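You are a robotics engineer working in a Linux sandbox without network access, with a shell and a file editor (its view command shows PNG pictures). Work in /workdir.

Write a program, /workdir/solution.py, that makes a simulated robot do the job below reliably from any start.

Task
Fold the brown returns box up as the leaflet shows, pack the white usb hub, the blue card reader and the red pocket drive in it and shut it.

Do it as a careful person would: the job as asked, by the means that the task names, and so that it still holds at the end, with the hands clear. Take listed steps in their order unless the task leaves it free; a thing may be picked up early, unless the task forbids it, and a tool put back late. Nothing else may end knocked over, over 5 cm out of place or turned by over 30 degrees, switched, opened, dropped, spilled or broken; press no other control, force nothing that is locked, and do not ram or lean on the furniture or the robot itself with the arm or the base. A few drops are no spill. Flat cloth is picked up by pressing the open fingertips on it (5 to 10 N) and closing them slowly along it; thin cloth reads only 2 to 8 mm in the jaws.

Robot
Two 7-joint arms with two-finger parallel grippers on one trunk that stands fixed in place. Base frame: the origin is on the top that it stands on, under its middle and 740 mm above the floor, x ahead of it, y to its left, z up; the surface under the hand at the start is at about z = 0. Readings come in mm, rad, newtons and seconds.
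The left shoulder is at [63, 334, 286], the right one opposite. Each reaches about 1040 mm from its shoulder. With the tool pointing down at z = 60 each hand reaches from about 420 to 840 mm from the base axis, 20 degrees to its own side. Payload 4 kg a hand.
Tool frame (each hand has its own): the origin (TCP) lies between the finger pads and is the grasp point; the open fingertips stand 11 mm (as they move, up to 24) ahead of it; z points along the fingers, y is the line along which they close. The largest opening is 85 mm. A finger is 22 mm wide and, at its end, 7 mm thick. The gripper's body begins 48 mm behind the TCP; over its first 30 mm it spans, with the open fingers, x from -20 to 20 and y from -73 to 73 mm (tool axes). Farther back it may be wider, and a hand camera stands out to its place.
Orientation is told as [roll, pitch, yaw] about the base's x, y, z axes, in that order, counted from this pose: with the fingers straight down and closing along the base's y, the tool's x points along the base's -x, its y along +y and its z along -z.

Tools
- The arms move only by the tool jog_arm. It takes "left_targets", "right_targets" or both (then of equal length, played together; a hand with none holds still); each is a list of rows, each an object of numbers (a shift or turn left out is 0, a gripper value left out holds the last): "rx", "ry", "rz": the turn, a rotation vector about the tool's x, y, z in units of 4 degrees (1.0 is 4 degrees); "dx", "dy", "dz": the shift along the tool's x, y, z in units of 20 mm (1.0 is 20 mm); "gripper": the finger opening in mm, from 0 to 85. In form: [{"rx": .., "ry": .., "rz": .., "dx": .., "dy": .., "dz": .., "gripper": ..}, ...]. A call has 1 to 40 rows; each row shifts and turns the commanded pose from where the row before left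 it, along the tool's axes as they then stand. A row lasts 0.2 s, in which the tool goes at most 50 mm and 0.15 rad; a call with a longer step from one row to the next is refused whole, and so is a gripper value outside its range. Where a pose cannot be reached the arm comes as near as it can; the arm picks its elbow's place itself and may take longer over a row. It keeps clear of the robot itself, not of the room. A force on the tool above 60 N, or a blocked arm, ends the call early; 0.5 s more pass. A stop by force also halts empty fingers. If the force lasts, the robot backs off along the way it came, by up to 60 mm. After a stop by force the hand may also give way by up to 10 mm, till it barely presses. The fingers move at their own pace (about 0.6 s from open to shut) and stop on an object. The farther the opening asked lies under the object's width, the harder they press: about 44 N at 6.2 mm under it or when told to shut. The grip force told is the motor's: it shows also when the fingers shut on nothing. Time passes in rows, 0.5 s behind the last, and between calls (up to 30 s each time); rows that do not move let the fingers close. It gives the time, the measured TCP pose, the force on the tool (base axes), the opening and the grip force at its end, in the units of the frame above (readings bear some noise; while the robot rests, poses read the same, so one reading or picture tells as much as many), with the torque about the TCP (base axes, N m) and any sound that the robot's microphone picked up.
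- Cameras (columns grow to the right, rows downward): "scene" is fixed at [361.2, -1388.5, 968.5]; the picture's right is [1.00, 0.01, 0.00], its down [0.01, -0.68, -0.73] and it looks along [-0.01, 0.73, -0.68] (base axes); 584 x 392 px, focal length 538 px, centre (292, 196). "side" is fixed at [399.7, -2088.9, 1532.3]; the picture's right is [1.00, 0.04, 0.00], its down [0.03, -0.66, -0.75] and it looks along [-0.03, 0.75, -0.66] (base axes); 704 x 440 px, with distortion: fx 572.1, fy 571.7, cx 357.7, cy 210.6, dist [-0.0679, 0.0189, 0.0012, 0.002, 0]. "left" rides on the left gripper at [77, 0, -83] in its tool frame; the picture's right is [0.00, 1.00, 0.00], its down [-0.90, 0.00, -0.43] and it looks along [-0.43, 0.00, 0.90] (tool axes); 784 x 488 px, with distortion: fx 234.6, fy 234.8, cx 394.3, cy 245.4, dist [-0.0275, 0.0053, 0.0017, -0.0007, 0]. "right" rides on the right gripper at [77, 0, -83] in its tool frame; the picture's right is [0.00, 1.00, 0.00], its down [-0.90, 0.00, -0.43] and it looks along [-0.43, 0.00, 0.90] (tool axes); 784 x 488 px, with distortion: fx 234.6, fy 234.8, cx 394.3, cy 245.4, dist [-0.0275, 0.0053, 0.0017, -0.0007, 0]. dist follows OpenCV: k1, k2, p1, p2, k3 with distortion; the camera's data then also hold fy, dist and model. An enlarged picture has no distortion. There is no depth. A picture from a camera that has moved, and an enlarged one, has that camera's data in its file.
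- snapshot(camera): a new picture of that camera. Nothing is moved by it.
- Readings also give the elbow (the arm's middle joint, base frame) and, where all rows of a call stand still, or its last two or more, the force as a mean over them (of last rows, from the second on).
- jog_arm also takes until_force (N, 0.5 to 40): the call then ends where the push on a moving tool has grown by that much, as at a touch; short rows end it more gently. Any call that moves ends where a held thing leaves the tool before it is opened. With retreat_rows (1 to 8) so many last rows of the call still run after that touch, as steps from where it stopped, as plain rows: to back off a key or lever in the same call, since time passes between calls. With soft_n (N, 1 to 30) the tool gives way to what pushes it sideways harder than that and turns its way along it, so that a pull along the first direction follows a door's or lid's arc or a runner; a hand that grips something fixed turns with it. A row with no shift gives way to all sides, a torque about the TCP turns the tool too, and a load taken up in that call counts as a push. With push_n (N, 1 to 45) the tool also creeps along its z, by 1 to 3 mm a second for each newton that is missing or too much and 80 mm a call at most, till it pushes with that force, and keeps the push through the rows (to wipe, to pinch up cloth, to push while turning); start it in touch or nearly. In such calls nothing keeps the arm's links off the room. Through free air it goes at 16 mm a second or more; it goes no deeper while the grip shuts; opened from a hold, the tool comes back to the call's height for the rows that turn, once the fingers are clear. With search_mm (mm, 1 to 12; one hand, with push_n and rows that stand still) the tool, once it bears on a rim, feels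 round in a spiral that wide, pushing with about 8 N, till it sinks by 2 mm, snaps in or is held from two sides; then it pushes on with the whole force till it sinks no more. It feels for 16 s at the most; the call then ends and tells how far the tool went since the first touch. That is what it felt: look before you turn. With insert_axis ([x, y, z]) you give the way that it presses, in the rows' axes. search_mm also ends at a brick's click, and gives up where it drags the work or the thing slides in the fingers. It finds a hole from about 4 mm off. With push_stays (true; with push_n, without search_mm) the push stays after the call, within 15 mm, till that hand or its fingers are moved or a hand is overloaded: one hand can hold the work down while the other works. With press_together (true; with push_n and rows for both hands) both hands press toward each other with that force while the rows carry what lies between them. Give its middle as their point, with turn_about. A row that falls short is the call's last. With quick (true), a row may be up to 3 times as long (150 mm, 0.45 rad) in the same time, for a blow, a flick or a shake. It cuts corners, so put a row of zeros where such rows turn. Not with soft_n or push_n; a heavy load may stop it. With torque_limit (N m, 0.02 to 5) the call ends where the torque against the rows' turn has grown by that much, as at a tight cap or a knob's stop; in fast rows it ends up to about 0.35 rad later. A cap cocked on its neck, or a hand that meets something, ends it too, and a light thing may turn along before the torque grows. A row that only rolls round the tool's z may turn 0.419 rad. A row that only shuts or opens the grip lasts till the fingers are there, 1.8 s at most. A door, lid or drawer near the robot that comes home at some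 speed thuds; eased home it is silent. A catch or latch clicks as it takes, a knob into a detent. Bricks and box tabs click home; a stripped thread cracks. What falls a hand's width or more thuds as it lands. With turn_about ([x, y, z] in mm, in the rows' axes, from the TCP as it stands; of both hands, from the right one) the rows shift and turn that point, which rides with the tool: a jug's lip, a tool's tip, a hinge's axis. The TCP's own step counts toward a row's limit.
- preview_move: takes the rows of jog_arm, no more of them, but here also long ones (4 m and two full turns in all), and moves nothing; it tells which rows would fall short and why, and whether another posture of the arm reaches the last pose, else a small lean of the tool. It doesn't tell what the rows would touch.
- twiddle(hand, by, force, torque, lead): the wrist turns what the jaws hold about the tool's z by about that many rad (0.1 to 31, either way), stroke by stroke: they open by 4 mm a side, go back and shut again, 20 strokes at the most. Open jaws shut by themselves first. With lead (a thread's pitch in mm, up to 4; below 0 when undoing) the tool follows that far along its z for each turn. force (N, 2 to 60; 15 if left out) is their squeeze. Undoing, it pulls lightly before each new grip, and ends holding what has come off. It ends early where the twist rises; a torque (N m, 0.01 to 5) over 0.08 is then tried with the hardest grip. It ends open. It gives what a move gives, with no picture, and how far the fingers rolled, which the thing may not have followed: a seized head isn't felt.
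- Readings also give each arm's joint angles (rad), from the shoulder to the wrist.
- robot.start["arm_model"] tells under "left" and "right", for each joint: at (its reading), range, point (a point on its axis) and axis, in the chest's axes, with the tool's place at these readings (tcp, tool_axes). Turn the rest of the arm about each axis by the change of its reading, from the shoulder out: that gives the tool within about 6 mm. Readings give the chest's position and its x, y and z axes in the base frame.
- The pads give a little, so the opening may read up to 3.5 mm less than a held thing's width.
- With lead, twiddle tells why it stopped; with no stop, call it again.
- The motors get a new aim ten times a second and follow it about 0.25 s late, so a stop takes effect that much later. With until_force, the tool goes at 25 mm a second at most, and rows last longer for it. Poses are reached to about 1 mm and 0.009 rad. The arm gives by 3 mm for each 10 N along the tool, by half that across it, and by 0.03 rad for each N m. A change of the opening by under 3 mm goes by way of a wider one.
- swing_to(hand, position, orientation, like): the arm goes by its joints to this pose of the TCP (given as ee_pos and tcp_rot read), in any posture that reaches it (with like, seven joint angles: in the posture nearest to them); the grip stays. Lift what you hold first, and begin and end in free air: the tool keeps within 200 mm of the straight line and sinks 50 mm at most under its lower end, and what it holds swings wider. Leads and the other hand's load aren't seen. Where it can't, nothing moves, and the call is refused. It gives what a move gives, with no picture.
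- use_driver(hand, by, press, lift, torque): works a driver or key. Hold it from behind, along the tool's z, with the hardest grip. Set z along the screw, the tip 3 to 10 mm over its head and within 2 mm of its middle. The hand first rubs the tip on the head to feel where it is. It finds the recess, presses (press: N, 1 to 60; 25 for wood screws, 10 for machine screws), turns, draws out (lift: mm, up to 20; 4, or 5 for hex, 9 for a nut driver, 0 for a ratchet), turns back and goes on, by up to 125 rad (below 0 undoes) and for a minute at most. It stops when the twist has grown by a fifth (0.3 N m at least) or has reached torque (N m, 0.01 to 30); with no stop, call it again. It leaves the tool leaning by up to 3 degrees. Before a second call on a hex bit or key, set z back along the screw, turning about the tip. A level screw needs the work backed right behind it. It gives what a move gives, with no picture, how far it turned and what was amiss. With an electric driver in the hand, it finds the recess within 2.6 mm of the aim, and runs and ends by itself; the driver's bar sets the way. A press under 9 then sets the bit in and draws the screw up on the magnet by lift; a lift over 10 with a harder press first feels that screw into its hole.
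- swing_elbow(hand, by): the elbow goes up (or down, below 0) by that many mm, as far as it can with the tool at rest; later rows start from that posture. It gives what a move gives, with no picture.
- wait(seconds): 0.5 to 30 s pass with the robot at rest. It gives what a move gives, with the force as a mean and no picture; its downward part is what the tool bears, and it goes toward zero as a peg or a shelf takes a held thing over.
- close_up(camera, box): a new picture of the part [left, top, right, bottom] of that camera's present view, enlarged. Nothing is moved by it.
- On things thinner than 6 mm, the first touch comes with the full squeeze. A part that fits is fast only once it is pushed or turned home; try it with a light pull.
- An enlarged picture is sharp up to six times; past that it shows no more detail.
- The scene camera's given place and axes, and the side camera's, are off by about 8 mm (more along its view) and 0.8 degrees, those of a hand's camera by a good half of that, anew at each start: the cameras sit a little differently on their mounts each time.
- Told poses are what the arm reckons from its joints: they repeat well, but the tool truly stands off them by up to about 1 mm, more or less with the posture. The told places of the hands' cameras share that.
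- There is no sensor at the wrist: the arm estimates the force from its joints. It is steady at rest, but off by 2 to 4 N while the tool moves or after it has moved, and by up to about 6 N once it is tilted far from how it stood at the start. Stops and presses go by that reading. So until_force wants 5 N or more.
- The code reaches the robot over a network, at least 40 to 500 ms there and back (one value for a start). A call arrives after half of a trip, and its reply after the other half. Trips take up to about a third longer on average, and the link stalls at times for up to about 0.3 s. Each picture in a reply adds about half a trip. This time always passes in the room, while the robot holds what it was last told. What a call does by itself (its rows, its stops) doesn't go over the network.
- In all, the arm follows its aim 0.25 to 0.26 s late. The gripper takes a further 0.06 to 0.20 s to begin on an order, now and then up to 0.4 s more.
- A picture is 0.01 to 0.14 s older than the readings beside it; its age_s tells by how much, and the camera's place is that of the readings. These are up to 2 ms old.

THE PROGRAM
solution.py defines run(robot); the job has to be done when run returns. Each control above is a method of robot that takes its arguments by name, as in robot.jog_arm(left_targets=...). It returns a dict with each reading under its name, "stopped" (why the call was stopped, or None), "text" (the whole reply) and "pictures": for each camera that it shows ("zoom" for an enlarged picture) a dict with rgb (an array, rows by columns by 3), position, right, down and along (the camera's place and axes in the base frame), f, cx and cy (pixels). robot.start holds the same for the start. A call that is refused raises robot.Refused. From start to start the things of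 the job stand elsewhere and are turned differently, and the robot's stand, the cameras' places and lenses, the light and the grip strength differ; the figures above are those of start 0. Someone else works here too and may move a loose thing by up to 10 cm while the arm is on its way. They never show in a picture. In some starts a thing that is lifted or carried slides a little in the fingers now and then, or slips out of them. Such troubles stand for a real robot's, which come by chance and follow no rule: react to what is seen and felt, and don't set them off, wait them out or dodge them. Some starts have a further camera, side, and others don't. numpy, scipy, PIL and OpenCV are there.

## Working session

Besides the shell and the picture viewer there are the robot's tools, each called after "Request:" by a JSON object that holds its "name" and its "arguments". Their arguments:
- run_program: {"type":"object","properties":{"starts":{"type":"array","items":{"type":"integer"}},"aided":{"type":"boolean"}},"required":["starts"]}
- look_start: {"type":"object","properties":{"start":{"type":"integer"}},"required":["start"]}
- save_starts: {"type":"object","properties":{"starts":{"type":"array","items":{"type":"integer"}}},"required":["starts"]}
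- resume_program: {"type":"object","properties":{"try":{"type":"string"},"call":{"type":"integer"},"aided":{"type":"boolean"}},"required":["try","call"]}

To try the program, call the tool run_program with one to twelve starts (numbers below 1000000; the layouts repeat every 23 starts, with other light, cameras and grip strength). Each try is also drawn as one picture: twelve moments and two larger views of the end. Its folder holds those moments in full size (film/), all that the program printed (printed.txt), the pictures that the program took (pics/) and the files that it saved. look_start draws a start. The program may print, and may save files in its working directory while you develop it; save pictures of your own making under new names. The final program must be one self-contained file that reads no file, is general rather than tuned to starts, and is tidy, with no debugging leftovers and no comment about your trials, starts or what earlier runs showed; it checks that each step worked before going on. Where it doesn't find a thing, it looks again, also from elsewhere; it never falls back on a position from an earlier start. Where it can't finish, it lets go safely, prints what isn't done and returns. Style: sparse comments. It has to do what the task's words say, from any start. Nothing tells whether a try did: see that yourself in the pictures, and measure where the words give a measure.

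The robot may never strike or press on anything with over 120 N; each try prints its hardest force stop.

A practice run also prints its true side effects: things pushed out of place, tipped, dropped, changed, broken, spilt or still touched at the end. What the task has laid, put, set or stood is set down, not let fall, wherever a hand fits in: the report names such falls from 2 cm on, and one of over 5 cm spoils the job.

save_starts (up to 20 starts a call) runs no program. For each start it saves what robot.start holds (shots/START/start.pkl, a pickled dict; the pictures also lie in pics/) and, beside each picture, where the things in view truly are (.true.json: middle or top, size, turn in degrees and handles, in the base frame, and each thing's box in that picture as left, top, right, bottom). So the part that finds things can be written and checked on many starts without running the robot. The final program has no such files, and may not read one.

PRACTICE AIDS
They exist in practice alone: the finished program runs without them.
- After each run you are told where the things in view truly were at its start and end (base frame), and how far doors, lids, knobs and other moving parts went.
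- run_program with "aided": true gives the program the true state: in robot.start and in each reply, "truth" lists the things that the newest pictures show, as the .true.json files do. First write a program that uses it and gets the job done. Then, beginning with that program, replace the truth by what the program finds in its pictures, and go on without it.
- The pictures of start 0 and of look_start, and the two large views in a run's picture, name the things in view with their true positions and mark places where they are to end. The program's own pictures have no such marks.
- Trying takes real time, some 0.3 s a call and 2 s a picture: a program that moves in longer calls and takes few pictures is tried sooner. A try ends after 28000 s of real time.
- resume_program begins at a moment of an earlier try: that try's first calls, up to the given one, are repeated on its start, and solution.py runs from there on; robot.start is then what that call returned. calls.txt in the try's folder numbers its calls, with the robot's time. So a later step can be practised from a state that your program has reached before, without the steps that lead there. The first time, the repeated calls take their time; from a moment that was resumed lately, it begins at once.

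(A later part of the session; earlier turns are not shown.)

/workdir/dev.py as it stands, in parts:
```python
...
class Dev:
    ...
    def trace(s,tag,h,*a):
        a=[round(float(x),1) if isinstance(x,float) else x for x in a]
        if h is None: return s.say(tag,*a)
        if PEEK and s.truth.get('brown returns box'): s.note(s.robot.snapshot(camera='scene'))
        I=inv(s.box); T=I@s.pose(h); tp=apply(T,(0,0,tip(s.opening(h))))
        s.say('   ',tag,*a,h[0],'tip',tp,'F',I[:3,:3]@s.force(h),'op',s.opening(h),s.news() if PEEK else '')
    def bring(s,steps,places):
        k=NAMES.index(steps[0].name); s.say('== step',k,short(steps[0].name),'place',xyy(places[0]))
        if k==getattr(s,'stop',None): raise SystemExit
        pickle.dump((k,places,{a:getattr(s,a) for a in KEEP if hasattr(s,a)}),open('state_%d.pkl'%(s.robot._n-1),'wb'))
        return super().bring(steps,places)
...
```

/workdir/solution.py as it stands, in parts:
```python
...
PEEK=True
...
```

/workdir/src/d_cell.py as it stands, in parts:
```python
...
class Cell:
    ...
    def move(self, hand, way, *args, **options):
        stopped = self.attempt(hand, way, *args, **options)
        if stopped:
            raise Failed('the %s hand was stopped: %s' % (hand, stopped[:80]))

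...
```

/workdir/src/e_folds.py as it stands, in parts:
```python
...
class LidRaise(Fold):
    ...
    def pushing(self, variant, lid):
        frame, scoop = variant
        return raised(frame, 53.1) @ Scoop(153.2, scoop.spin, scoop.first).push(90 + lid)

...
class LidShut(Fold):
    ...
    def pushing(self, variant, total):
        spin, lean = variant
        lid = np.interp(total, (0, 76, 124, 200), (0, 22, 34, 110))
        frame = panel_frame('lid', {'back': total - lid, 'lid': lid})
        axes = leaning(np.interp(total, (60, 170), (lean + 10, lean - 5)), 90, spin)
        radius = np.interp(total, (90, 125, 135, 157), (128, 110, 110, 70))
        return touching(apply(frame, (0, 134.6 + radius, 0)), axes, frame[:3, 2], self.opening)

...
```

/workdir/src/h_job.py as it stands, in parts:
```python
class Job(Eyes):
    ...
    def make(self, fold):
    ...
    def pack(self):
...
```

```bash
cd /workdir; ./m eyes 062_start238@497; ./lg 062_start238 487 520; ./lg 062_start232 0 60
```

```text
#487 look err[0.5 1.0 -0.6] (200, 0) back 44/43 lid 11/12 ear-- 82/90 | true (374 -266 14.0) back=43 lid=12
#487 == step 13 lid place (371 -264 15.1)
#487 transfer red pocket drive right [ 543.2 -315.9] [ 337.9 -279.8]
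#490 spot red True err[0.4 1.4 0.6] (47, 1)
#493 clasp r tip [152.8 -86.4 3.7] F [0.6 0.4 0.9] op 0.0 
Trouble: the right hand holds 0 mm in place of 50
#497 look err[0.2 1.4 0.0] (146, 0) ear-- 82/90 | true (392 -255 4.0) back=38
#497 == step 13 lid place (371 -264 15.1)
#497 transfer red pocket drive right [ 518.5 -260.2] [ 505.3 -395.6]
#500 spot red True err[1.4 1.3 -0.2] (21, 0)
#503 clasp r tip [125.8 -15.9 3.2] F [0.7 0.2 0.3] op 53.1 
#505 glance NO r held err[-97.8 264.4 -86.0] (0, 67)
Trouble: the box is not where it was
#508 down 0 stopped in row 20 (right hand): the forc r tip [125.4 -15.5 3.6] F [ 0.1 1.4 -1.5] op 53.1 
#511 spot red True err[1.9 1.7 -0.4] (20, 0)
#515 look err[0.6 2.2 -0.4] (144, 0) ear-- 82/90 | true (397 -251 2.0) 
#515 transfer red pocket drive right [ 520.9 -258.4] [ 505.3 -395.6]
#518 spot red True err[1.9 1.4 0.0] (22, 0)
#6 calibrate: box err[-3.1 1.7 -0.2] wall (array([0.7, 0.7]), 408.3587078770947) leaflet err[-1.8 0.7 0.1]
#21 calibrated 6 err[-0.6 -1.1 -0.4] [0. 0. 0. 0. 0. 0.] [-3.2 -3.2 8. -0.2 0.1 -0.1] [-0.2 -0.2 5.2 -0.1 0.1 -0.1] [0. 0. 0. 0. 0. 0.]
#21 surveyed table (348 -220 45.0) [348.9 647.8] wall (array([0.7, 0.7]), 449.26024254262046) leaflet err[0.8 0.2 0.2] err[-0.5 -1.2 0.0] err[-1.5 -1.2 -0.4] err[-0.9 1.1
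#21 plan (461 -501 45.0) (283 -340 -142.5)
#21 == step 0 side+ place (461 -501 45.0)
#21 transfer blue card reader right [ 510.5 -563.2] [ 573.7 -769.6]
#24 spot blue True err[-1.4 0.9 -0.3] (40, 0)
#27 clasp r tip [ 140.5 -277.3 0.1] F [-0.6 0.4 1.3] op 0.0 
Trouble: the right hand holds 0 mm in place of 42
#31 look err[-1.2 0.4 -0.5] (148, 0) | true (243 -404 33.0) 
#31 == step 0 side+ place (461 -501 45.0)
#31 transfer white usb hub right [ 456.2 -651.8] [ 559.6 -783.8]
#34 spot white True err[-0.7 -1.0 -0.2] (44, 0)
Trouble: the right hand met something beside the white usb hub
#40 look err[-1.0 -0.0 -0.5] (148, 0) | true (243 -404 33.0) 
#40 == step 0 side+ place (461 -501 45.0)
#40 transfer white usb hub right [ 456.4 -652.3] [ 559.6 -783.8]
#43 spot white True err[-0.7 -1.3 -0.2] (44, 0)
Trouble: the right hand met something beside the white usb hub
#49 look err[-0.7 -0.3 -0.5] (150, 1) | true (243 -404 33.0) 
#49 == step 0 side+ place (461 -501 45.0)
#49 transfer white usb hub right [ 456.7 -652.7] [ 559.6 -783.8]
#52 spot white True err[-0.8 -1.4 -0.3] (44, 0)
Trouble: the right hand met something beside the white usb hub
#58 look err[-0.9 0.1 -0.5] (148, 0) | true (243 -404 33.0) 
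#58 == step 0 side+ place (461 -501 45.0)
#58 transfer blue card reader right [ 515.9 -629.6] [ 573.7 -769.6]
```

Request:
{"name": "resume_program", "arguments": {"try": "062_start238", "call": 497, "aided": true}}

```text
start 238: the program ran to its end; ended at 1915 s after 229 calls; force stops 0; side effects: none; picture: runs/065_start238/film.png
truly, at the start (base frame, mm): brown returns box middle [166.0, 127.0, 2.0], turned 3.0 degrees; white usb hub middle [63.0, -221.0, 9.0], turned 40.0 degrees; brown returns box inside top [166.0, 129.0, 3.0], turned 3.0 degrees; blue card reader middle [254.0, -170.0, 9.0], turned 6.0 degrees; red pocket drive middle [420.0, -66.0, 8.0], turned -102.0 degrees; box leaflet middle [459.0, 229.0, 133.0], turned -72.0 degrees; brown returns box right side middle [289.0, 133.0, 2.0], turned to 0.0 degrees (shut 90.0, open 0.0); brown returns box right front ear middle [294.0, 25.0, 2.0], turned to -0.0 degrees (shut 90.0, open 0.0); brown returns box right back ear middle [284.0, 240.0, 2.0], turned to 0.0 degrees (shut 90.0, open 0.0); brown returns box right lid wing middle [268.0, 347.0, 2.0], turned to 0.0 degrees (shut 90.0, open 0.0); brown returns box front wall middle [171.0, 19.0, 2.0], turned to -0.0 degrees (shut 90.0, open 0.0); brown returns box wall top middle [173.0, -11.0, 2.0], turned to -0.0 degrees (shut 90.0, open 0.0); brown returns box back wall middle [161.0, 235.0, 2.0], turned to -0.0 degrees (shut 90.0, open 0.0); brown returns box inner wall middle [174.0, -41.0, 2.0], turned to -0.0 degrees (shut 90.0, open 0.0)
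truly, at the end (base frame, mm): brown returns box middle [369.0, -254.0, 2.0], turned 15.0 degrees; white usb hub middle [365.0, -229.0, 12.0], turned 11.0 degrees; brown returns box inside top [368.0, -253.0, 3.0], turned 15.0 degrees; blue card reader middle [416.0, -260.0, 12.0], turned 15.0 degrees; red pocket drive middle [336.0, -279.0, 11.0], turned 14.0 degrees; brown returns box lid middle [355.0, -204.0, 63.0], turned to 120.1 degrees (shut 90.0, open 0.0); brown returns box lid flap middle [378.0, -288.0, 76.0], turned to 65.5 degrees (shut 90.0, open 0.0); brown returns box left lid wing middle [273.0, -237.0, 45.0], turned to 101.2 degrees (shut 90.0, open 0.0); brown returns box back wall middle [342.0, -155.0, 18.0], turned to 38.0 degrees (shut 90.0, open 0.0); brown returns box right lid wing middle [443.0, -191.0, 45.0], turned to 101.2 degrees (shut 90.0, open 0.0); brown returns box left back ear middle [266.0, -231.0, 28.0], turned to 172.0 degrees (shut 90.0, open 0.0); brown returns box left side middle [275.0, -279.0, 28.0], turned to 88.6 degrees (shut 90.0, open 0.0); brown returns box right back ear middle [446.0, -183.0, 28.0], turned to 172.0 degrees (shut 90.0, open 0.0); brown returns box wall top middle [389.0, -330.0, 55.0], turned to 83.3 degrees (shut 90.0, open 0.0); brown returns box right side middle [462.0, -229.0, 28.0], turned to 88.6 degrees (shut 90.0, open 0.0); brown returns box inner wall middle [388.0, -326.0, 29.0], turned to 95.9 degrees (shut 90.0, open 0.0)
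truly, parts that move: brown returns box right side turns from 90 (shut) to 0 (open) degrees: 0 at the start, 0 to 146.6 on the way, 88.6 at the end; brown returns box right front ear turns from 90 (shut) to 0 (open) degrees: -0 at the start, -27.9 to 145 on the way, 89.9 at the end; brown returns box right back ear turns from 90 (shut) to 0 (open) degrees: 0 at the start, -27.9 to 172 on the way, 172 at the end; brown returns box right lid wing turns from 90 (shut) to 0 (open) degrees: 0 at the start, 0 to 152.9 on the way, 101.2 at the end; brown returns box front wall turns from 90 (shut) to 0 (open) degrees: -0 at the start, -0.3 to 91.6 on the way, 89.5 at the end; brown returns box wall top turns from 90 (shut) to 0 (open) degrees: -0 at the start, -0.3 to 98.6 on the way, 83.3 at the end; brown returns box back wall turns from 90 (shut) to 0 (open) degrees: -0 at the start, -1.4 to 48.7 on the way, 38 at the end; brown returns box inner wall turns from 90 (shut) to 0 (open) degrees: -0 at the start, -0 to 108.4 on the way, 95.9 at the end
l tip [-0.6 17.1 82.2] F [1.5 0.9 1.4] op 39.7 
#183 t1804 r2040     (-105, 108) r tip [  -2.2 -116.8  102.8] F [1.1 4.2 0.1] op 0.0 
#184 t1807 r2045     (-64, 85) r tip [ -3.  -76.4  79.7] F [0.8 3.1 1.5] op 0.0 
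#185 t1808 r2046     (-62, 84) r tip [ -1.6 -74.4  78.7] F [1.  2.7 1.5] op 0.0 
#186 t1811 r2050     pressed l tip [-0.5 15.8 72.5] F [0.5 1.2 6.9] op 40.0 
#187 t1813 r2054     (-62, 71) r tip [ -2.4 -73.5  64.8] F [1.  2.4 3.1] op 0.0 
#188 t1815 r2058     pressed l tip [-0.2 14.5 67.3] F [ 0.8  2.6 15.5] op 40.3 
#189 t1818 r2062     (-100, 74) r tip [  -2.2 -111.4   68.8] F [0.9 5.9 0.7] op 0.0 
#191 t1822 r2070     shut l tip [-0.1 14.1 66.8] F [-0.1  1.7 14. ] op 40.3 
#193 t1831 r2085     drift 11.5 mm 0.6 deg over 90 mm 0 deg perform [ 1.2  0.7  0.4  1.5 -0.5  0.7 -2.5]
#201 t1846 r2103   look err[0.2 1.7 -0.2] (170, 0) rim 75/83 back 38/38 lid 118/120 flap 63/66 wing- 93/102 ear-- 81/90 ear-+ 85/172 wing+ 94/102 ear++ 83/172 | true (369 -255 15.0) ear++=172 wing+=102 back=38 lid=120 ear-+=172 wing-=102
#201 t1846 r2103 == step 13 lid place (371 -264 15.1)
#201 t1846 r2103 team 24.8 left 3 [   4.9 -106.    48.6] [-2.9  5.3 -8. ]
#206 t1858 r2114   glance r err[1.5 0.4 -0.1] held err[0.2 1.7 -0.2] (76, 1)
#207 t1858 r2116   glance l err[-1.5 4.2 -0.3] held err[0.2 1.7 -0.2] (143, 11)
#209 t1862 r2120   glance l err[-0.4 4.2 0.1] held err[1.2 0.7 -0.2] (143, 10)
#210 t1870 r2129     hooked l tip [-0.3 16.3 81.7] F [1.4 0.6 0.5] op 40.3 
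#211 t1873 r2132     (-105, 108) r tip [  -3.1 -115.3  102.8] F [2.  2.9 2.9] op 0.0 
#212 t1877 r2136     (-64, 85) r tip [ -3.3 -74.6  80. ] F [0.2 0.8 1.4] op 0.0 
#213 t1878 r2137     (-62, 84) r tip [ -2.9 -72.3  78.6] F [0.  1.6 2. ] op 0.0 
#214 t1880 r2141     pressed l tip [ 0.1 14.8 72.6] F [ 0.7 -0.1  8. ] op 40.9 
#215 t1882 r2145     (-62, 71) r tip [ -2.6 -73.3  65.1] F [0.3 3.  2.1] op 0.0 
#216 t1884 r2149     pressed l tip [ 0.5 13.8 68. ] F [ 0.6  1.9 16.1] op 40.0 
#217 t1887 r2153     (-100, 74) r tip [  -3.7 -110.8   68.3] F [1.7 1.8 1. ] op 0.0 
#219 t1891 r2163     shut l tip [ 0.2 13.5 67.4] F [ 0.2  1.3 15.1] op 40.0 
#221 t1900 r2180     drift 11.6 mm 0.5 deg over 90 mm 0 deg perform [ 1.2  0.7  0.4  1.5 -0.5  0.7 -2.5]
#229 t1915 r2199   look err[-0.0 1.5 -0.2] (170, 0) rim 72/83 back 38/38 lid 118/120 flap 62/66 wing- 93/101 ear-- 82/90 ear-+ 85/172 wing+ 94/101 ear++ 83/172 | true (369 -254 15.0) 
#229 t1915 r2199 FAILED the lid is not folded
#229 t1915 r2199 memory 197 cpu 33
```

```bash
cd /workdir; ./lg 065_start238 0 150 | grep -v glance | cut -c1-150; ls runs/065_start238 runs/065_start238/pics | head -60
```

```text
#0 == step 13 lid place (371 -264 15.1)
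#0 nudge red pocket drive right [ 518.5 -260.2] [ 553.7 -279.2] [ 0. 0. -10.]
#3 spot red True err[1.5 1.1 -0.6] (26, 0)
#9 drift 4.9 mm 0.3 deg over 100 mm 0 deg nudge [ 0.1 0.6 0. 1.6 -0. 0.9 -1.6]
#10 spot red True err[0.4 0.9 0.1] (48, 0)
#10 slide right 4 4 27.1
#11 drift 4.9 mm 0.2 deg over 0 mm 0 deg grip [ 0.1 0.6 0. 1.6 -0. 0.9 -1.6]
#15 clasp r tip [-16.3 -78.4 19.5] F [1. 0.7 1.8] op 9.6 
#21 look err[0.3 2.2 -0.3] (164, 1) ear-- 82/90 | true (371 -264 15.0) side+=89 ear+-=90 ear++=85 wing+=91 front=90 rim=83 back=38 inner=96 lid=11 ear
#21 transfer red pocket drive right [ 554.4 -278.8] [ 335.1 -277.6]
#24 spot red True err[0.3 0.9 -0.1] (48, 0)
#27 clasp r tip [172.4 -63. 2.1] F [ 0.8 0.1 -0.2] op 49.9 
#33 down 0 stopped in row 20 (right hand): the forc r tip [-38.7 -6. 5.3] F [1.6 2.2 2.3] op 49.9 
#36 spot red True err[2.2 0.6 -0.2] (41, 0)
#36 transfer blue card reader left [ 524.4 -175.9] [ 416.3 -256.2]
#40 spot blue True err[-0.9 -0.8 -0.2] (40, 0)
#43 clasp l tip [169.9 44.6 2.4] F [-0.2 -0.1 -0.1] op 42.0 
#49 down 0 stopped in row 20 (left hand): the force l tip [44.9 -5.4 5.3] F [-0.3 1.1 1.1] op 42.0 
#52 spot blue True err[0.0 0.1 -0.2] (24, 0)
#52 transfer white usb hub right [ 350.1 -434.7] [ 358.1 -211.5]
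#56 spot white True err[-1.0 1.4 0.1] (41, 2)
#59 clasp r tip [ -64.5 -161.3 1.9] F [1.9 1. 1.3] op 31.9 
#65 down 0 stopped in row 20 (right hand): the forc r tip [ 0.1 50.9 4.9] F [2.1 1.8 1.3] op 31.9 
#68 spot white True err[-2.1 0.3 -0.0] (44, 0)
#71 look err[0.4 2.0 -0.3] (165, 0) ear-- 82/90 | true (371 -264 15.0) 
#71 team 28.4 left 3 [ 4.9 -106. 48.6] [-2.9 5.3 -8. ]
#81 hooked l tip [-0.1 17.6 82.4] F [1.6 1.8 0.6] op 40.0 
#82 (-105, 108) r tip [ -3. -114.6 102.7] F [1.2 3.2 1.5] op 0.0 
#83 (-64, 85) r tip [ -3.3 -74.2 79.6] F [2.9 3. 1.1] op 0.0 
#84 (-62, 84) r tip [ -2.7 -71.5 78.3] F [3.6 2.5 2. ] op 0.0 
#85 pressed l tip [ 0. 15.2 73. ] F [ 1.4 -1.2 7.6] op 40.0 
#86 (-62, 71) r tip [ -2.2 -72.9 65.8] F [2.3 2.6 1.2] op 0.0 
#87 pressed l tip [ 0.2 13.9 67.6] F [ 0.9 -1.2 14.5] op 40.3 
#88 (-100, 74) r tip [ -2.7 -110.5 69.2] F [ 1.8 3.2 -0.1] op 0.0 
#90 shut l tip [ 0.1 13.9 66.2] F [ 1. 0.5 14.3] op 40.3 
#92 drift 9.7 mm 0.5 deg over 90 mm 0 deg perform [ 1.2 0.7 0.3 1.4 -0.5 0.7 -2.5]
#100 look err[0.4 2.7 0.0] (166, 0) back 47/46 lid 111/114 flap 68/66 wing- 92/101 ear-- 82/90 ear-+ 85/172 wing+ 93/101 ear++ 82/172 | true (370 -263
#100 == step 13 lid place (371 -264 15.1)
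#100 team 27.0 left 3 [ 4.9 -106. 48.6] [-2.9 5.3 -8. ]
#110 hooked l tip [ 0.1 18.3 82.2] F [2.6 1.4 0.6] op 40.3 
#111 (-105, 108) r tip [ -2.4 -115.1 102.5] F [2. 2.9 1.6] op 0.0 
#112 (-64, 85) r tip [ -3. -74.7 79.9] F [2.9 2. 0.2] op 0.0 
#113 (-62, 84) r tip [ -2.4 -72.8 78.3] F [1.9 3. 0.8] op 0.0 
#114 pressed l tip [ 0.4 15.7 72.7] F [ 1.8 -1.6 8. ] op 40.9 
#115 (-62, 71) r tip [ -2.7 -72.5 65.1] F [-0.1 3.7 1.2] op 0.0 
#116 pressed l tip [ 0.5 14.8 67.6] F [ 1.3 0.6 14.2] op 40.9 
#117 (-100, 74) r tip [ -3.6 -111.5 69.2] F [1.7 4.7 1.1] op 0.0 
#119 shut l tip [ 0.5 14.6 66.7] F [ 1.6 0.6 13.7] op 40.9 
#121 drift 10.7 mm 0.6 deg over 90 mm 0 deg perform [ 1.2 0.7 0.4 1.5 -0.5 0.7 -2.5]
#129 look err[0.7 1.9 0.1] (167, 0) back 39/39 lid 121/122 flap 45/66 wing- 92/105 ear-- 82/90 ear-+ 85/172 wing+ 93/105 ear++ 83/172 | true (370 -261
#129 == step 13 lid place (371 -264 15.1)
#129 team 26.6 left 3 [ 4.9 -106. 48.6] [-2.9 5.3 -8. ]
#138 hooked l tip [ 0. 16.9 81.9] F [ 1.6 -0.4 0. ] op 39.7 
#139 (-105, 108) r tip [ -1.1 -115.1 103.2] F [2.3 3.3 1.5] op 0.0 
#140 (-64, 85) r tip [ -0.9 -73.7 79.9] F [0.6 3.6 2.1] op 0.0 
#141 (-62, 84) r tip [ -1.5 -73. 78.7] F [1.8 3.2 3.8] op 0.0 
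#142 pressed l tip [-0.1 14.7 71.1] F [ 1.4 -1.3 8.5] op 39.7 
#143 (-62, 71) r tip [ -1.6 -72.3 65.3] F [3. 1.1 2.4] op 0.0 
#144 pressed l tip [ 0.3 13.6 67.4] F [ 0.7 0.5 15.3] op 40.3 
#145 (-100, 74) r tip [ -0.9 -109.8 68.6] F [ 3.5 1.9 -1.4] op 0.0 
#147 shut l tip [ 0.3 13.6 66.9] F [ 0.7 -0.3 14.4] op 40.3 
#149 drift 10.8 mm 0.5 deg over 90 mm 0 deg perform [ 1.2 0.7 0.3 1.4 -0.5 0.7 -2.5]
runs/065_start238:
calls.txt
film
film.png
pics
printed.txt
shots.pkl
solution.py
state_0.pkl
state_100.pkl
state_129.pkl
state_157.pkl
state_173.pkl
state_201.pkl

runs/065_start238/pics:
547_right.json
547_right.png
551_right.json
551_right.png
558_right.json
558_right.png
561_right.json
561_right.png
569_right.json
569_right.png
572_right.json
572_right.png
579_right.json
579_right.png
584_right.json
584_right.png
588_left.json
588_left.png
596_left.json
596_left.png
601_left.json
601_left.png
605_right.json
605_right.png
612_right.json
612_right.png
617_right.json
617_right.png
620_right.json
620_right.png
627_right.json
627_right.png
628_left.json
628_left.png
630_left.json
630_left.png
646_left.json
646_left.png
650_right.json
650_right.png
656_right.json
656_right.png
657_left.json
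657_left.png
```

```bash
cd /workdir; ./lg 062_start238 464 490; ./lg 062_start238 690 790 | grep -v glance | cut -c1-200; ls runs/065_start238/film; cat mont.py
```

```text
#464 look err[0.2 0.2 -0.6] (202, 0) flap 65/66 ear-- 81/90 | true (374 -266 14.0) flap=66
#464 == step 12 back place (371 -264 15.1)
#464 team 32.5 left 9 [ -6. -78.2 41.1] [-4.2 0. -9.1]
#468 glance r err[0.6 1.1 -0.5] held err[0.2 0.2 -0.6] (100, 0)
#469 glance l err[-0.6 -0.5 -0.3] held err[0.2 0.2 -0.6] (56, 0)
#471 clasp r tip [-16.6 -78.5 19.2] F [ 0.9 0.4 -0.6] op 9.6 
#472 glance l err[-0.8 -0.0 -0.4] held err[0.2 0.2 -0.6] (55, 0)
#477 edge 7.4 4.4 l tip [-43.1 299.4 0.3] F [-0.3 9.1 7.9] op 40.3 
#480 up l tip [-44.6 24.3 174.5] F [0.4 0.9 1.4] op 40.3 
#487 look err[0.5 1.0 -0.6] (200, 0) back 44/43 lid 11/12 ear-- 82/90 | true (374 -266 14.0) back=43 lid=12
#487 == step 13 lid place (371 -264 15.1)
#487 transfer red pocket drive right [ 543.2 -315.9] [ 337.9 -279.8]
#490 spot red True err[0.4 1.4 0.6] (47, 1)
#691 clasp r tip [123.4 -5.1 3.4] F [1.6 0.3 1.1] op 53.1 
Trouble: the box is not where it was
#696 down 0 stopped in row 20 (right hand): the forc r tip [124.7 -4.5 3.3] F [ 0.4 -0.5 1.8] op 53.1 
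#699 spot red True err[1.8 1.5 -0.9] (21, 0)
#702 look err[0.8 0.1 -0.2] (155, 0) ear-- 83/90 | true (424 -238 -5.0) 
#702 transfer red pocket drive right [ 547.1 -253.5] [ 505.3 -395.6]
#705 spot red True err[0.9 1.4 -0.0] (21, 0)
#708 clasp r tip [123.3 -3.9 3.2] F [-0.8 0.5 0.4] op 53.1 
Trouble: the box is not where it was
#713 down 0 None r tip [124.1 -4.3 3.3] F [-1.1 -1.8 4.2] op 53.1 
#716 spot red True err[2.0 2.0 -1.5] (21, 0)
#719 look err[0.8 -0.3 -0.4] (157, 0) ear-- 83/90 | true (427 -238 -5.0) 
#719 transfer red pocket drive right [ 550. -253.] [ 505.3 -395.6]
#722 spot red True err[1.5 1.6 -0.2] (21, 0)
#725 clasp r tip [122.8 -3.2 3.4] F [-0.4 1.3 1.2] op 52.8 
Trouble: the box is not where it was
#730 down 0 stopped in row 20 (right hand): the forc r tip [123.6 -3.5 3.6] F [-0.2 0.6 1.4] op 53.1 
#733 spot red True err[1.6 0.5 -0.4] (21, 0)
#736 look err[0.4 -0.1 -0.3] (164, 0) ear-- 84/90 | true (430 -237 -6.0) 
Trouble: the box does not get to its place
#738 look err[-0.1 -0.1 -0.3] (166, 0) ear-- 84/90 | true (430 -237 -6.0) 
#738 == step 13 lid place (371 -264 15.1)
#738 transfer red pocket drive right [ 552.5 -253.2] [ 505.3 -395.6]
#741 spot red True err[1.9 0.7 -0.2] (22, 0)
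#744 clasp r tip [123.9 -2.3 3.1] F [-1.5 -0.3 -0.4] op 53.1 
Trouble: the box is not where it was
#749 down 0 stopped in row 20 (right hand): the forc r tip [124.4 -2.6 3.2] F [ 1.5 -0.8 1.2] op 53.1 
#752 spot red True err[1.5 0.7 -0.6] (21, 0)
#755 look err[-0.0 -0.3 0.0] (162, 0) | true (433 -236 -7.0) 
#755 transfer red pocket drive right [ 555.1 -253.1] [ 505.3 -395.6]
#758 spot red True err[1.5 0.7 0.2] (21, 0)
#761 clasp r tip [123.1 -1.8 3.4] F [-0.1 -0.5 -0.7] op 52.8 
Trouble: the box is not where it was
#766 down 0 stopped in row 20 (right hand): the forc r tip [124.1 -1.5 3.5] F [ 0.9 2.1 -1. ] op 53.1 
#769 spot red True err[1.5 0.4 0.0] (21, 0)
#772 look err[1.0 0.1 0.1] (164, 0) ear-- 84/90 | true (435 -235 -8.0) 
#772 transfer blue card reader right [ 565.4 -173.9] [ 505.3 -395.6]
#775 spot blue True err[0.2 -1.7 -0.0] (20, 0)
Trouble: the right hand met something beside the blue card reader
#781 look err[0.6 0.7 -0.4] (137, 4) ear-- 83/90 ear+- 83/90 | true (448 -230 -6.0) back=38
#781 == step 13 lid place (371 -264 15.1)
#781 transfer red pocket drive right [ 569.5 -254.8] [ 505.3 -395.6]
#784 spot red True err[1.8 1.0 -0.3] (22, 0)
#787 clasp r tip [123.3 -11.7 3. ] F [ 2.8 -0.3 0.7] op 52.8 
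Trouble: the box is not where it was
00_0s.png
01_55s.png
02_137s.png
03_211s.png
04_321s.png
05_476s.png
06_664s.png
07_916s.png
08_1261s.png
09_1473s.png
10_1721s.png
11_1915s.png
import sys
from PIL import Image, ImageDraw
def mont(out,files,cols=2,size=None):
    ims=[Image.open(f).convert('RGB') for f in files]
    w,h=size or (max(i.size[0] for i in ims),max(i.size[1] for i in ims))
    rows=(len(ims)+cols-1)//cols
    W=Image.new('RGB',(w*cols,h*rows))
    for k,(i,f) in enumerate(zip(ims,files)):
        s=min(w/i.size[0],h/i.size[1])
        if size: i=i.resize((int(i.size[0]*s),int(i.size[1]*s)),Image.LANCZOS)
        ImageDraw.Draw(i).text((3,3),f.split('/')[-1],fill=(255,255,0))
        W.paste(i,(w*(k%cols),h*(k//cols)))
    W.save(out)
if __name__=='__main__':
    a=sys.argv
    size=None
    if 'x' in a[3] and a[3][0].isdigit() and '.' not in a[3]:
        size=tuple(map(int,a[3].split('x'))); files=a[4:]
    else: files=a[3:]
    mont(a[1],files,int(a[2]),size)
```

View /workdir/runs/065_start238/film.png

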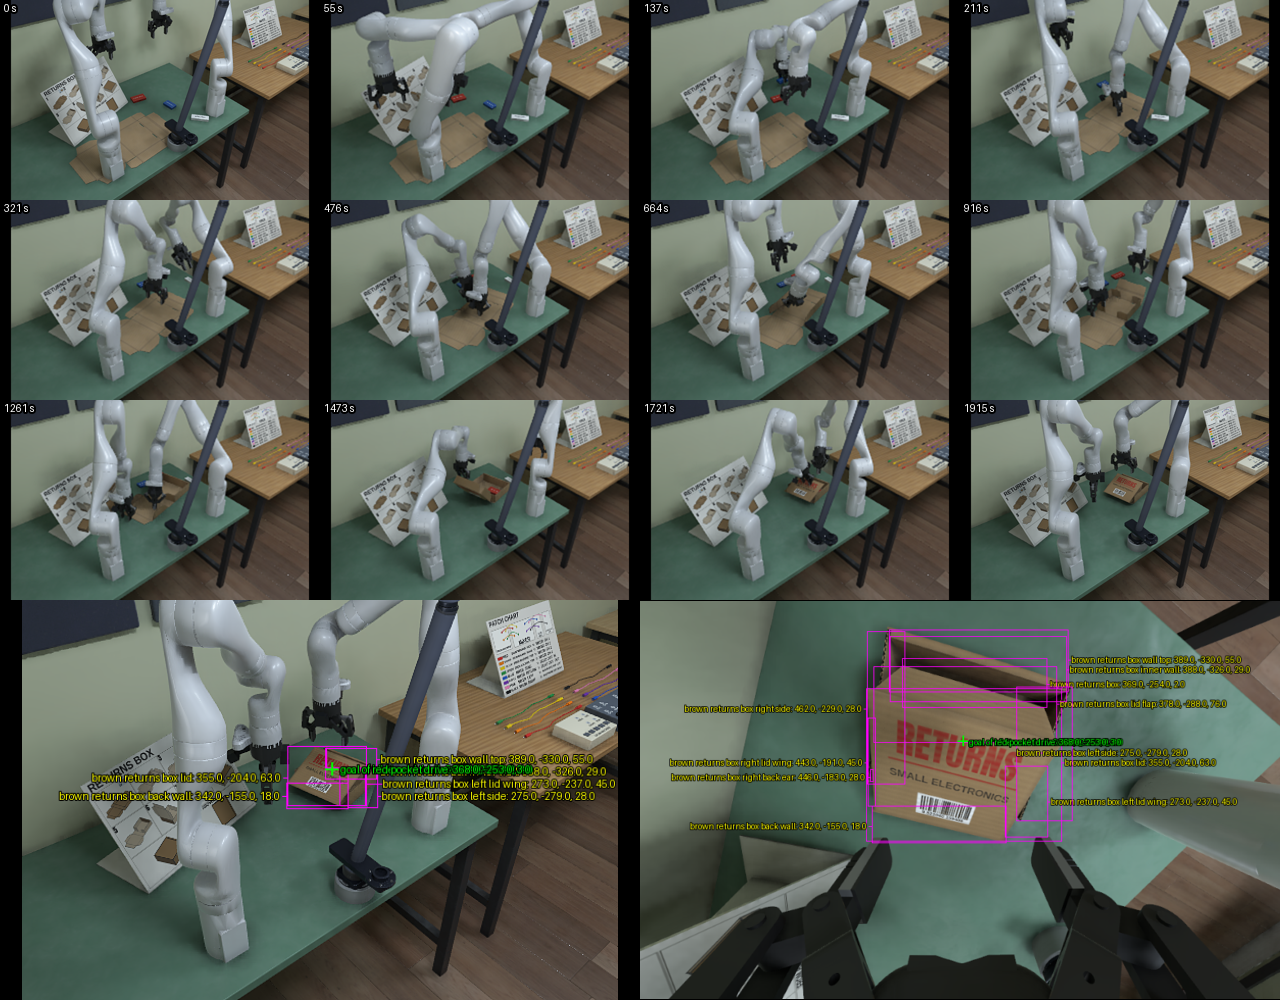

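```bash
cd /workdir; cat > e1.py <<'EOF'
def exp(x,steps,places):
    fold=steps[0]; x.shunned=[]
    x.bring(steps,places); x.pack()
    global PEEK; PEEK=True
    def perform(job,hand,variant):
        for part in np.array_split(np.linspace(45,158,30),10):
            job.move(hand,[job.box @ fold.pushing(variant,a) for a in part],pace=(12,.05))
            job.trace('push',hand,part[-1])
        raise SystemExit
    fold.perform=perform
    x.make(fold)
EOF
./m eyes exp 062_start238@497; ./lg 062_start237 410 436;  ./lg 062_start231 473 497; cat runs/062_start238/calls.txt | sed -n 475,500p | cut -c1-150
```

```text
#410 look err[-1.6 -1.1 0.6] (190, 0) flap 63/64 | true (355 -308 -174.0) flap=64
#410 == step 12 back place (354 -313 -172.8)
#410 team 32.7 right 4 [ 6. -78.2 41.1] [ 4.2 0. -9.1]
#415 glance l err[-0.9 2.2 0.7] held err[-1.6 -1.1 0.6] (78, 0)
#416 glance r err[-2.7 -0.6 0.6] held err[-1.6 -1.1 0.6] (62, 0)
#418 clasp l tip [ 16.9 -78.1 19. ] F [-0.3 0.3 1.4] op 9.7 
#419 glance r err[-2.2 -0.8 -0.2] held err[-1.6 -0.1 -0.4] (62, 0)
#424 edge 7.5 4.2 r tip [ 43.1 299.2 0.5] F [-0.1 7.8 3.7] op 40.5 
#427 up r tip [ 44.8 23. 173.6] F [-0.4 1.8 1.1] op 40.5 
#435 look err[-1.6 -0.5 -0.1] (195, 0) back 44/44 lid 13/13 | true (356 -309 -173.0) back=44 lid=13
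#435 == step 13 lid place (354 -313 -172.8)
#435 transfer red pocket drive right [ 699.6 -390.5] [ 392.4 -298.9]
#473 look err[-1.7 0.7 -0.1] (199, 0) flap 64/63 ear-- 80/90 | true (325 -293 13.0) flap=63
#473 == step 12 back place (323 -293 14.9)
#473 team 32.5 left 0 [ -6. -78.2 41.1] [-4.2 0. -9.1]
#477 glance r err[-0.0 1.8 -0.0] held err[-1.7 0.7 -0.1] (88, 1)
#478 glance l err[-1.1 -0.3 -0.1] held err[-1.7 0.7 -0.1] (63, 0)
#480 clasp r tip [-16.9 -78.3 19.1] F [-0.7 -1.8 0.5] op 9.5 
#481 glance l err[-1.3 0.3 -0.3] held err[-1.7 -0.3 -0.1] (64, 0)
#486 edge 7.9 4.6 l tip [ -1.9 299.2 0. ] F [-0.2 12.9 9.3] op 40.3 
#489 up l tip [ -0.7 23.6 173.9] F [-0.8 4.5 1.5] op 39.9 
#496 look err[-1.2 1.7 -0.5] (165, 0) back 45/43 lid 11/13 ear-- 81/90 | true (325 -292 13.0) back=43 lid=13
#496 == step 13 lid place (323 -293 14.9)
#496 transfer red pocket drive right [ 535.8 -243.6] [ 287. -304.6]
475 1322.3 s jog_arm
476 1323.7 s jog_arm
477 1324.6 s jog_arm
478 1328.1 s jog_arm
479 1334.8 s jog_arm
480 1342.7 s jog_arm
481 1353.5 s wait
482 1359.2 s jog_arm
483 1360.5 s jog_arm
484 1361.8 s jog_arm
485 1365.4 s swing_to
486 1366.7 s jog_arm
487 1366.9 s snapshot
488 1370.2 s jog_arm
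489 1373.3 s swing_to
490 1373.6 s snapshot
491 1375.3 s jog_arm
492 1377.2 s jog_arm
493 1378.7 s jog_arm
494 1381.3 s jog_arm
495 1384.7 s swing_to
496 1386.2 s jog_arm
497 1386.4 s snapshot
498 1395.0 s jog_arm
499 1399.1 s swing_to
500 1399.3 s snapshot
```

Request:
{"name": "resume_program", "arguments": {"try": "062_start238", "call": 497, "aided": true}}

```text
start 238: the program ran to its end; ended at 1575 s after 100 calls; force stops 0; side effects: ret box lid is still touched; picture: runs/066_start238/film.png
truly, at the start (base frame, mm): brown returns box middle [166.0, 127.0, 2.0], turned 3.0 degrees; white usb hub middle [63.0, -221.0, 9.0], turned 40.0 degrees; brown returns box inside top [166.0, 129.0, 3.0], turned 3.0 degrees; blue card reader middle [254.0, -170.0, 9.0], turned 6.0 degrees; red pocket drive middle [420.0, -66.0, 8.0], turned -102.0 degrees; box leaflet middle [459.0, 229.0, 133.0], turned -72.0 degrees; brown returns box right side middle [289.0, 133.0, 2.0], turned to 0.0 degrees (shut 90.0, open 0.0); brown returns box right front ear middle [294.0, 25.0, 2.0], turned to -0.0 degrees (shut 90.0, open 0.0); brown returns box right back ear middle [284.0, 240.0, 2.0], turned to 0.0 degrees (shut 90.0, open 0.0); brown returns box right lid wing middle [268.0, 347.0, 2.0], turned to 0.0 degrees (shut 90.0, open 0.0); brown returns box front wall middle [171.0, 19.0, 2.0], turned to -0.0 degrees (shut 90.0, open 0.0); brown returns box wall top middle [173.0, -11.0, 2.0], turned to -0.0 degrees (shut 90.0, open 0.0); brown returns box back wall middle [161.0, 235.0, 2.0], turned to -0.0 degrees (shut 90.0, open 0.0); brown returns box inner wall middle [174.0, -41.0, 2.0], turned to -0.0 degrees (shut 90.0, open 0.0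)
truly, at the end (base frame, mm): brown returns box middle [370.0, -263.0, 2.0], turned 15.0 degrees; brown returns box inside top [370.0, -262.0, 3.0], turned 15.0 degrees; blue card reader middle [417.0, -267.0, 12.0], turned 15.0 degrees; red pocket drive middle [337.0, -286.0, 11.0], turned 13.0 degrees; brown returns box wall top middle [391.0, -339.0, 55.0], turned to 83.3 degrees (shut 90.0, open 0.0); brown returns box front wall middle [392.0, -342.0, 28.0], turned to 89.5 degrees (shut 90.0, open 0.0); brown returns box inner wall middle [390.0, -335.0, 29.0], turned to 95.8 degrees (shut 90.0, open 0.0); brown returns box lid middle [357.0, -216.0, 68.0], turned to 113.0 degrees (shut 90.0, open 0.0); brown returns box lid flap middle [380.0, -300.0, 82.0], turned to 65.8 degrees (shut 90.0, open 0.0); brown returns box right lid wing middle [445.0, -203.0, 51.0], turned to 100.1 degrees (shut 90.0, open 0.0); brown returns box left lid wing middle [275.0, -250.0, 51.0], turned to 100.0 degrees (shut 90.0, open 0.0); brown returns box back wall middle [344.0, -166.0, 20.0], turned to 44.4 degrees (shut 90.0, open 0.0); brown returns box right back ear middle [447.0, -191.0, 28.0], turned to 171.9 degrees (shut 90.0, open 0.0); brown returns box left back ear middle [267.0, -240.0, 28.0], turned to 172.0 degrees (shut 90.0, open 0.0); brown returns box right side middle [464.0, -238.0, 28.0], turned to 88.9 degrees (shut 90.0, open 0.0); brown returns box left side middle [276.0, -289.0, 28.0], turned to 88.9 degrees (shut 90.0, open 0.0)
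truly, parts that move: brown returns box right side turns from 90 (shut) to 0 (open) degrees: 0 at the start, 0 to 89 on the way, 88.9 at the end; brown returns box right front ear turns from 90 (shut) to 0 (open) degrees: -0 at the start, -0 to 89.6 on the way, 89.6 at the end; brown returns box right back ear turns from 90 (shut) to 0 (open) degrees: 0 at the start, 0 to 171.9 on the way, 171.9 at the end; brown returns box right lid wing turns from 90 (shut) to 0 (open) degrees: 0 at the start, 0 to 113 on the way, 100.1 at the end; brown returns box front wall turns from 90 (shut) to 0 (open) degrees: -0 at the start, -0 to 90.5 on the way, 89.5 at the end; brown returns box wall top turns from 90 (shut) to 0 (open) degrees: -0 at the start, -0 to 83.3 on the way, 83.3 at the end; brown returns box back wall turns from 90 (shut) to 0 (open) degrees: -0 at the start, -0 to 44.4 on the way, 44.4 at the end; brown returns box inner wall turns from 90 (shut) to 0 (open) degrees: -0 at the start, -0 to 97.2 on the way, 95.8 at the end
7 t1483 r119   glance l err[0.3 0.8 0.1] held err[0.3 1.6 0.0] (51, 0)
#49 t1489 r126     down 0 stopped in row 20 (left hand): the force l tip [45.  -6.2  5.6] F [-0.2  1.   0.8] op 42.0 
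#52 t1492 r130   spot blue True err[0.9 0.1 -0.2] (24, 0)
#52 t1492 r131 transfer white usb hub right [ 350.  -434.6] [ 357.9 -212.2]
#56 t1505 r141   spot white True err[-0.8 1.4 0.1] (40, 2)
#59 t1510 r146     clasp r tip [ -65.5 -160.6    2.4] F [3.1 1.6 0.6] op 31.9 
#63 t1516 r156   glance r err[-0.5 2.1 -0.2] held err[0.3 1.6 0.0] (79, 1)
#65 t1522 r161     down 0 stopped in row 20 (right hand): the forc r tip [ 0.1 51.7  5.5] F [ 0.9  0.7 -1.5] op 31.9 
#68 t1525 r165   spot white True err[-1.8 0.3 -0.0] (44, 1)
#71 t1530 r170   look err[0.4 1.6 -0.0] (167, 0) ear-- 82/90 | true (371 -264 15.0) 
#71 t1530 r170 team 28.0 left 3 [   4.9 -106.    48.6] [-2.9  5.3 -8. ]
#77 t1553 r191   glance r err[1.4 0.8 0.0] held err[0.4 1.6 -0.0] (95, 0)
#78 t1553 r194   glance l err[-0.8 1.5 0.4] held err[0.4 1.6 -0.0] (123, 3)
#80 t1557 r199   glance l err[-1.1 1.7 0.3] held err[0.4 0.6 -0.0] (124, 3)
#82 t1560 r204     push 52.8 l tip [  0.1 213.2 130.3] F [2.4 4.2 5.7] op 40.0 true (372 -268 15.0) back=0 lid=56 flap=89
#84 t1561 r209     push 64.5 l tip [  0.1 185.3 149.2] F [3.  2.7 3.8] op 40.0 true (372 -266 15.0) back=4 lid=65 flap=77
#86 t1563 r214     push 76.2 l tip [  0.4 154.2 163.8] F [4.4 1.6 2.4] op 40.0 true (371 -266 15.0) back=11 lid=70 flap=69
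#88 t1565 r218     push 87.9 l tip [ -0.1 121.7 172.4] F [3.3 1.9 3.4] op 40.0 true (370 -264 15.0) back=18 lid=75
#90 t1566 r222     push 99.6 l tip [  0.1  88.9 169.3] F [1.6 0.4 2.9] op 40.0 true (370 -264 15.0) lid=84 flap=66
#92 t1568 r227     push 111.2 l tip [  0.5  59.  162.2] F [2.4 2.  6.9] op 40.0 true (371 -266 15.0) ear++=130 wing+=103 lid=92 ear-+=132 wing-=102
#94 t1570 r231     push 122.9 l tip [ -0.2  33.3 144.9] F [1.5 0.  3.5] op 40.0 true (370 -264 15.0) ear++=142 wing+=113 lid=104 ear-+=152 wing-=106
#96 t1571 r236     push 134.6 l tip [ -0.1  15.3 129.8] F [0.8 0.3 3.6] op 40.0 true (370 -263 15.0) ear++=155 wing+=111 lid=107 ear-+=162
#98 t1573 r240     push 146.3 l tip [  0.1  18.4 101.4] F [ 1.8 -0.4  1.6] op 40.0 true (370 -263 15.0) ear++=164 wing+=107 back=40 lid=109 ear-+=167 wing-=104
#100 t1575 r244     push 158.0 l tip [-0.8 17.6 82.5] F [1.  0.3 1.2] op 40.0 true (370 -263 15.0) ear++=172 wing+=100 back=44 lid=113 ear-+=172 wing-=100
#100 t1575 r244 STOP
#100 t1575 r244 memory 195 cpu 17
```

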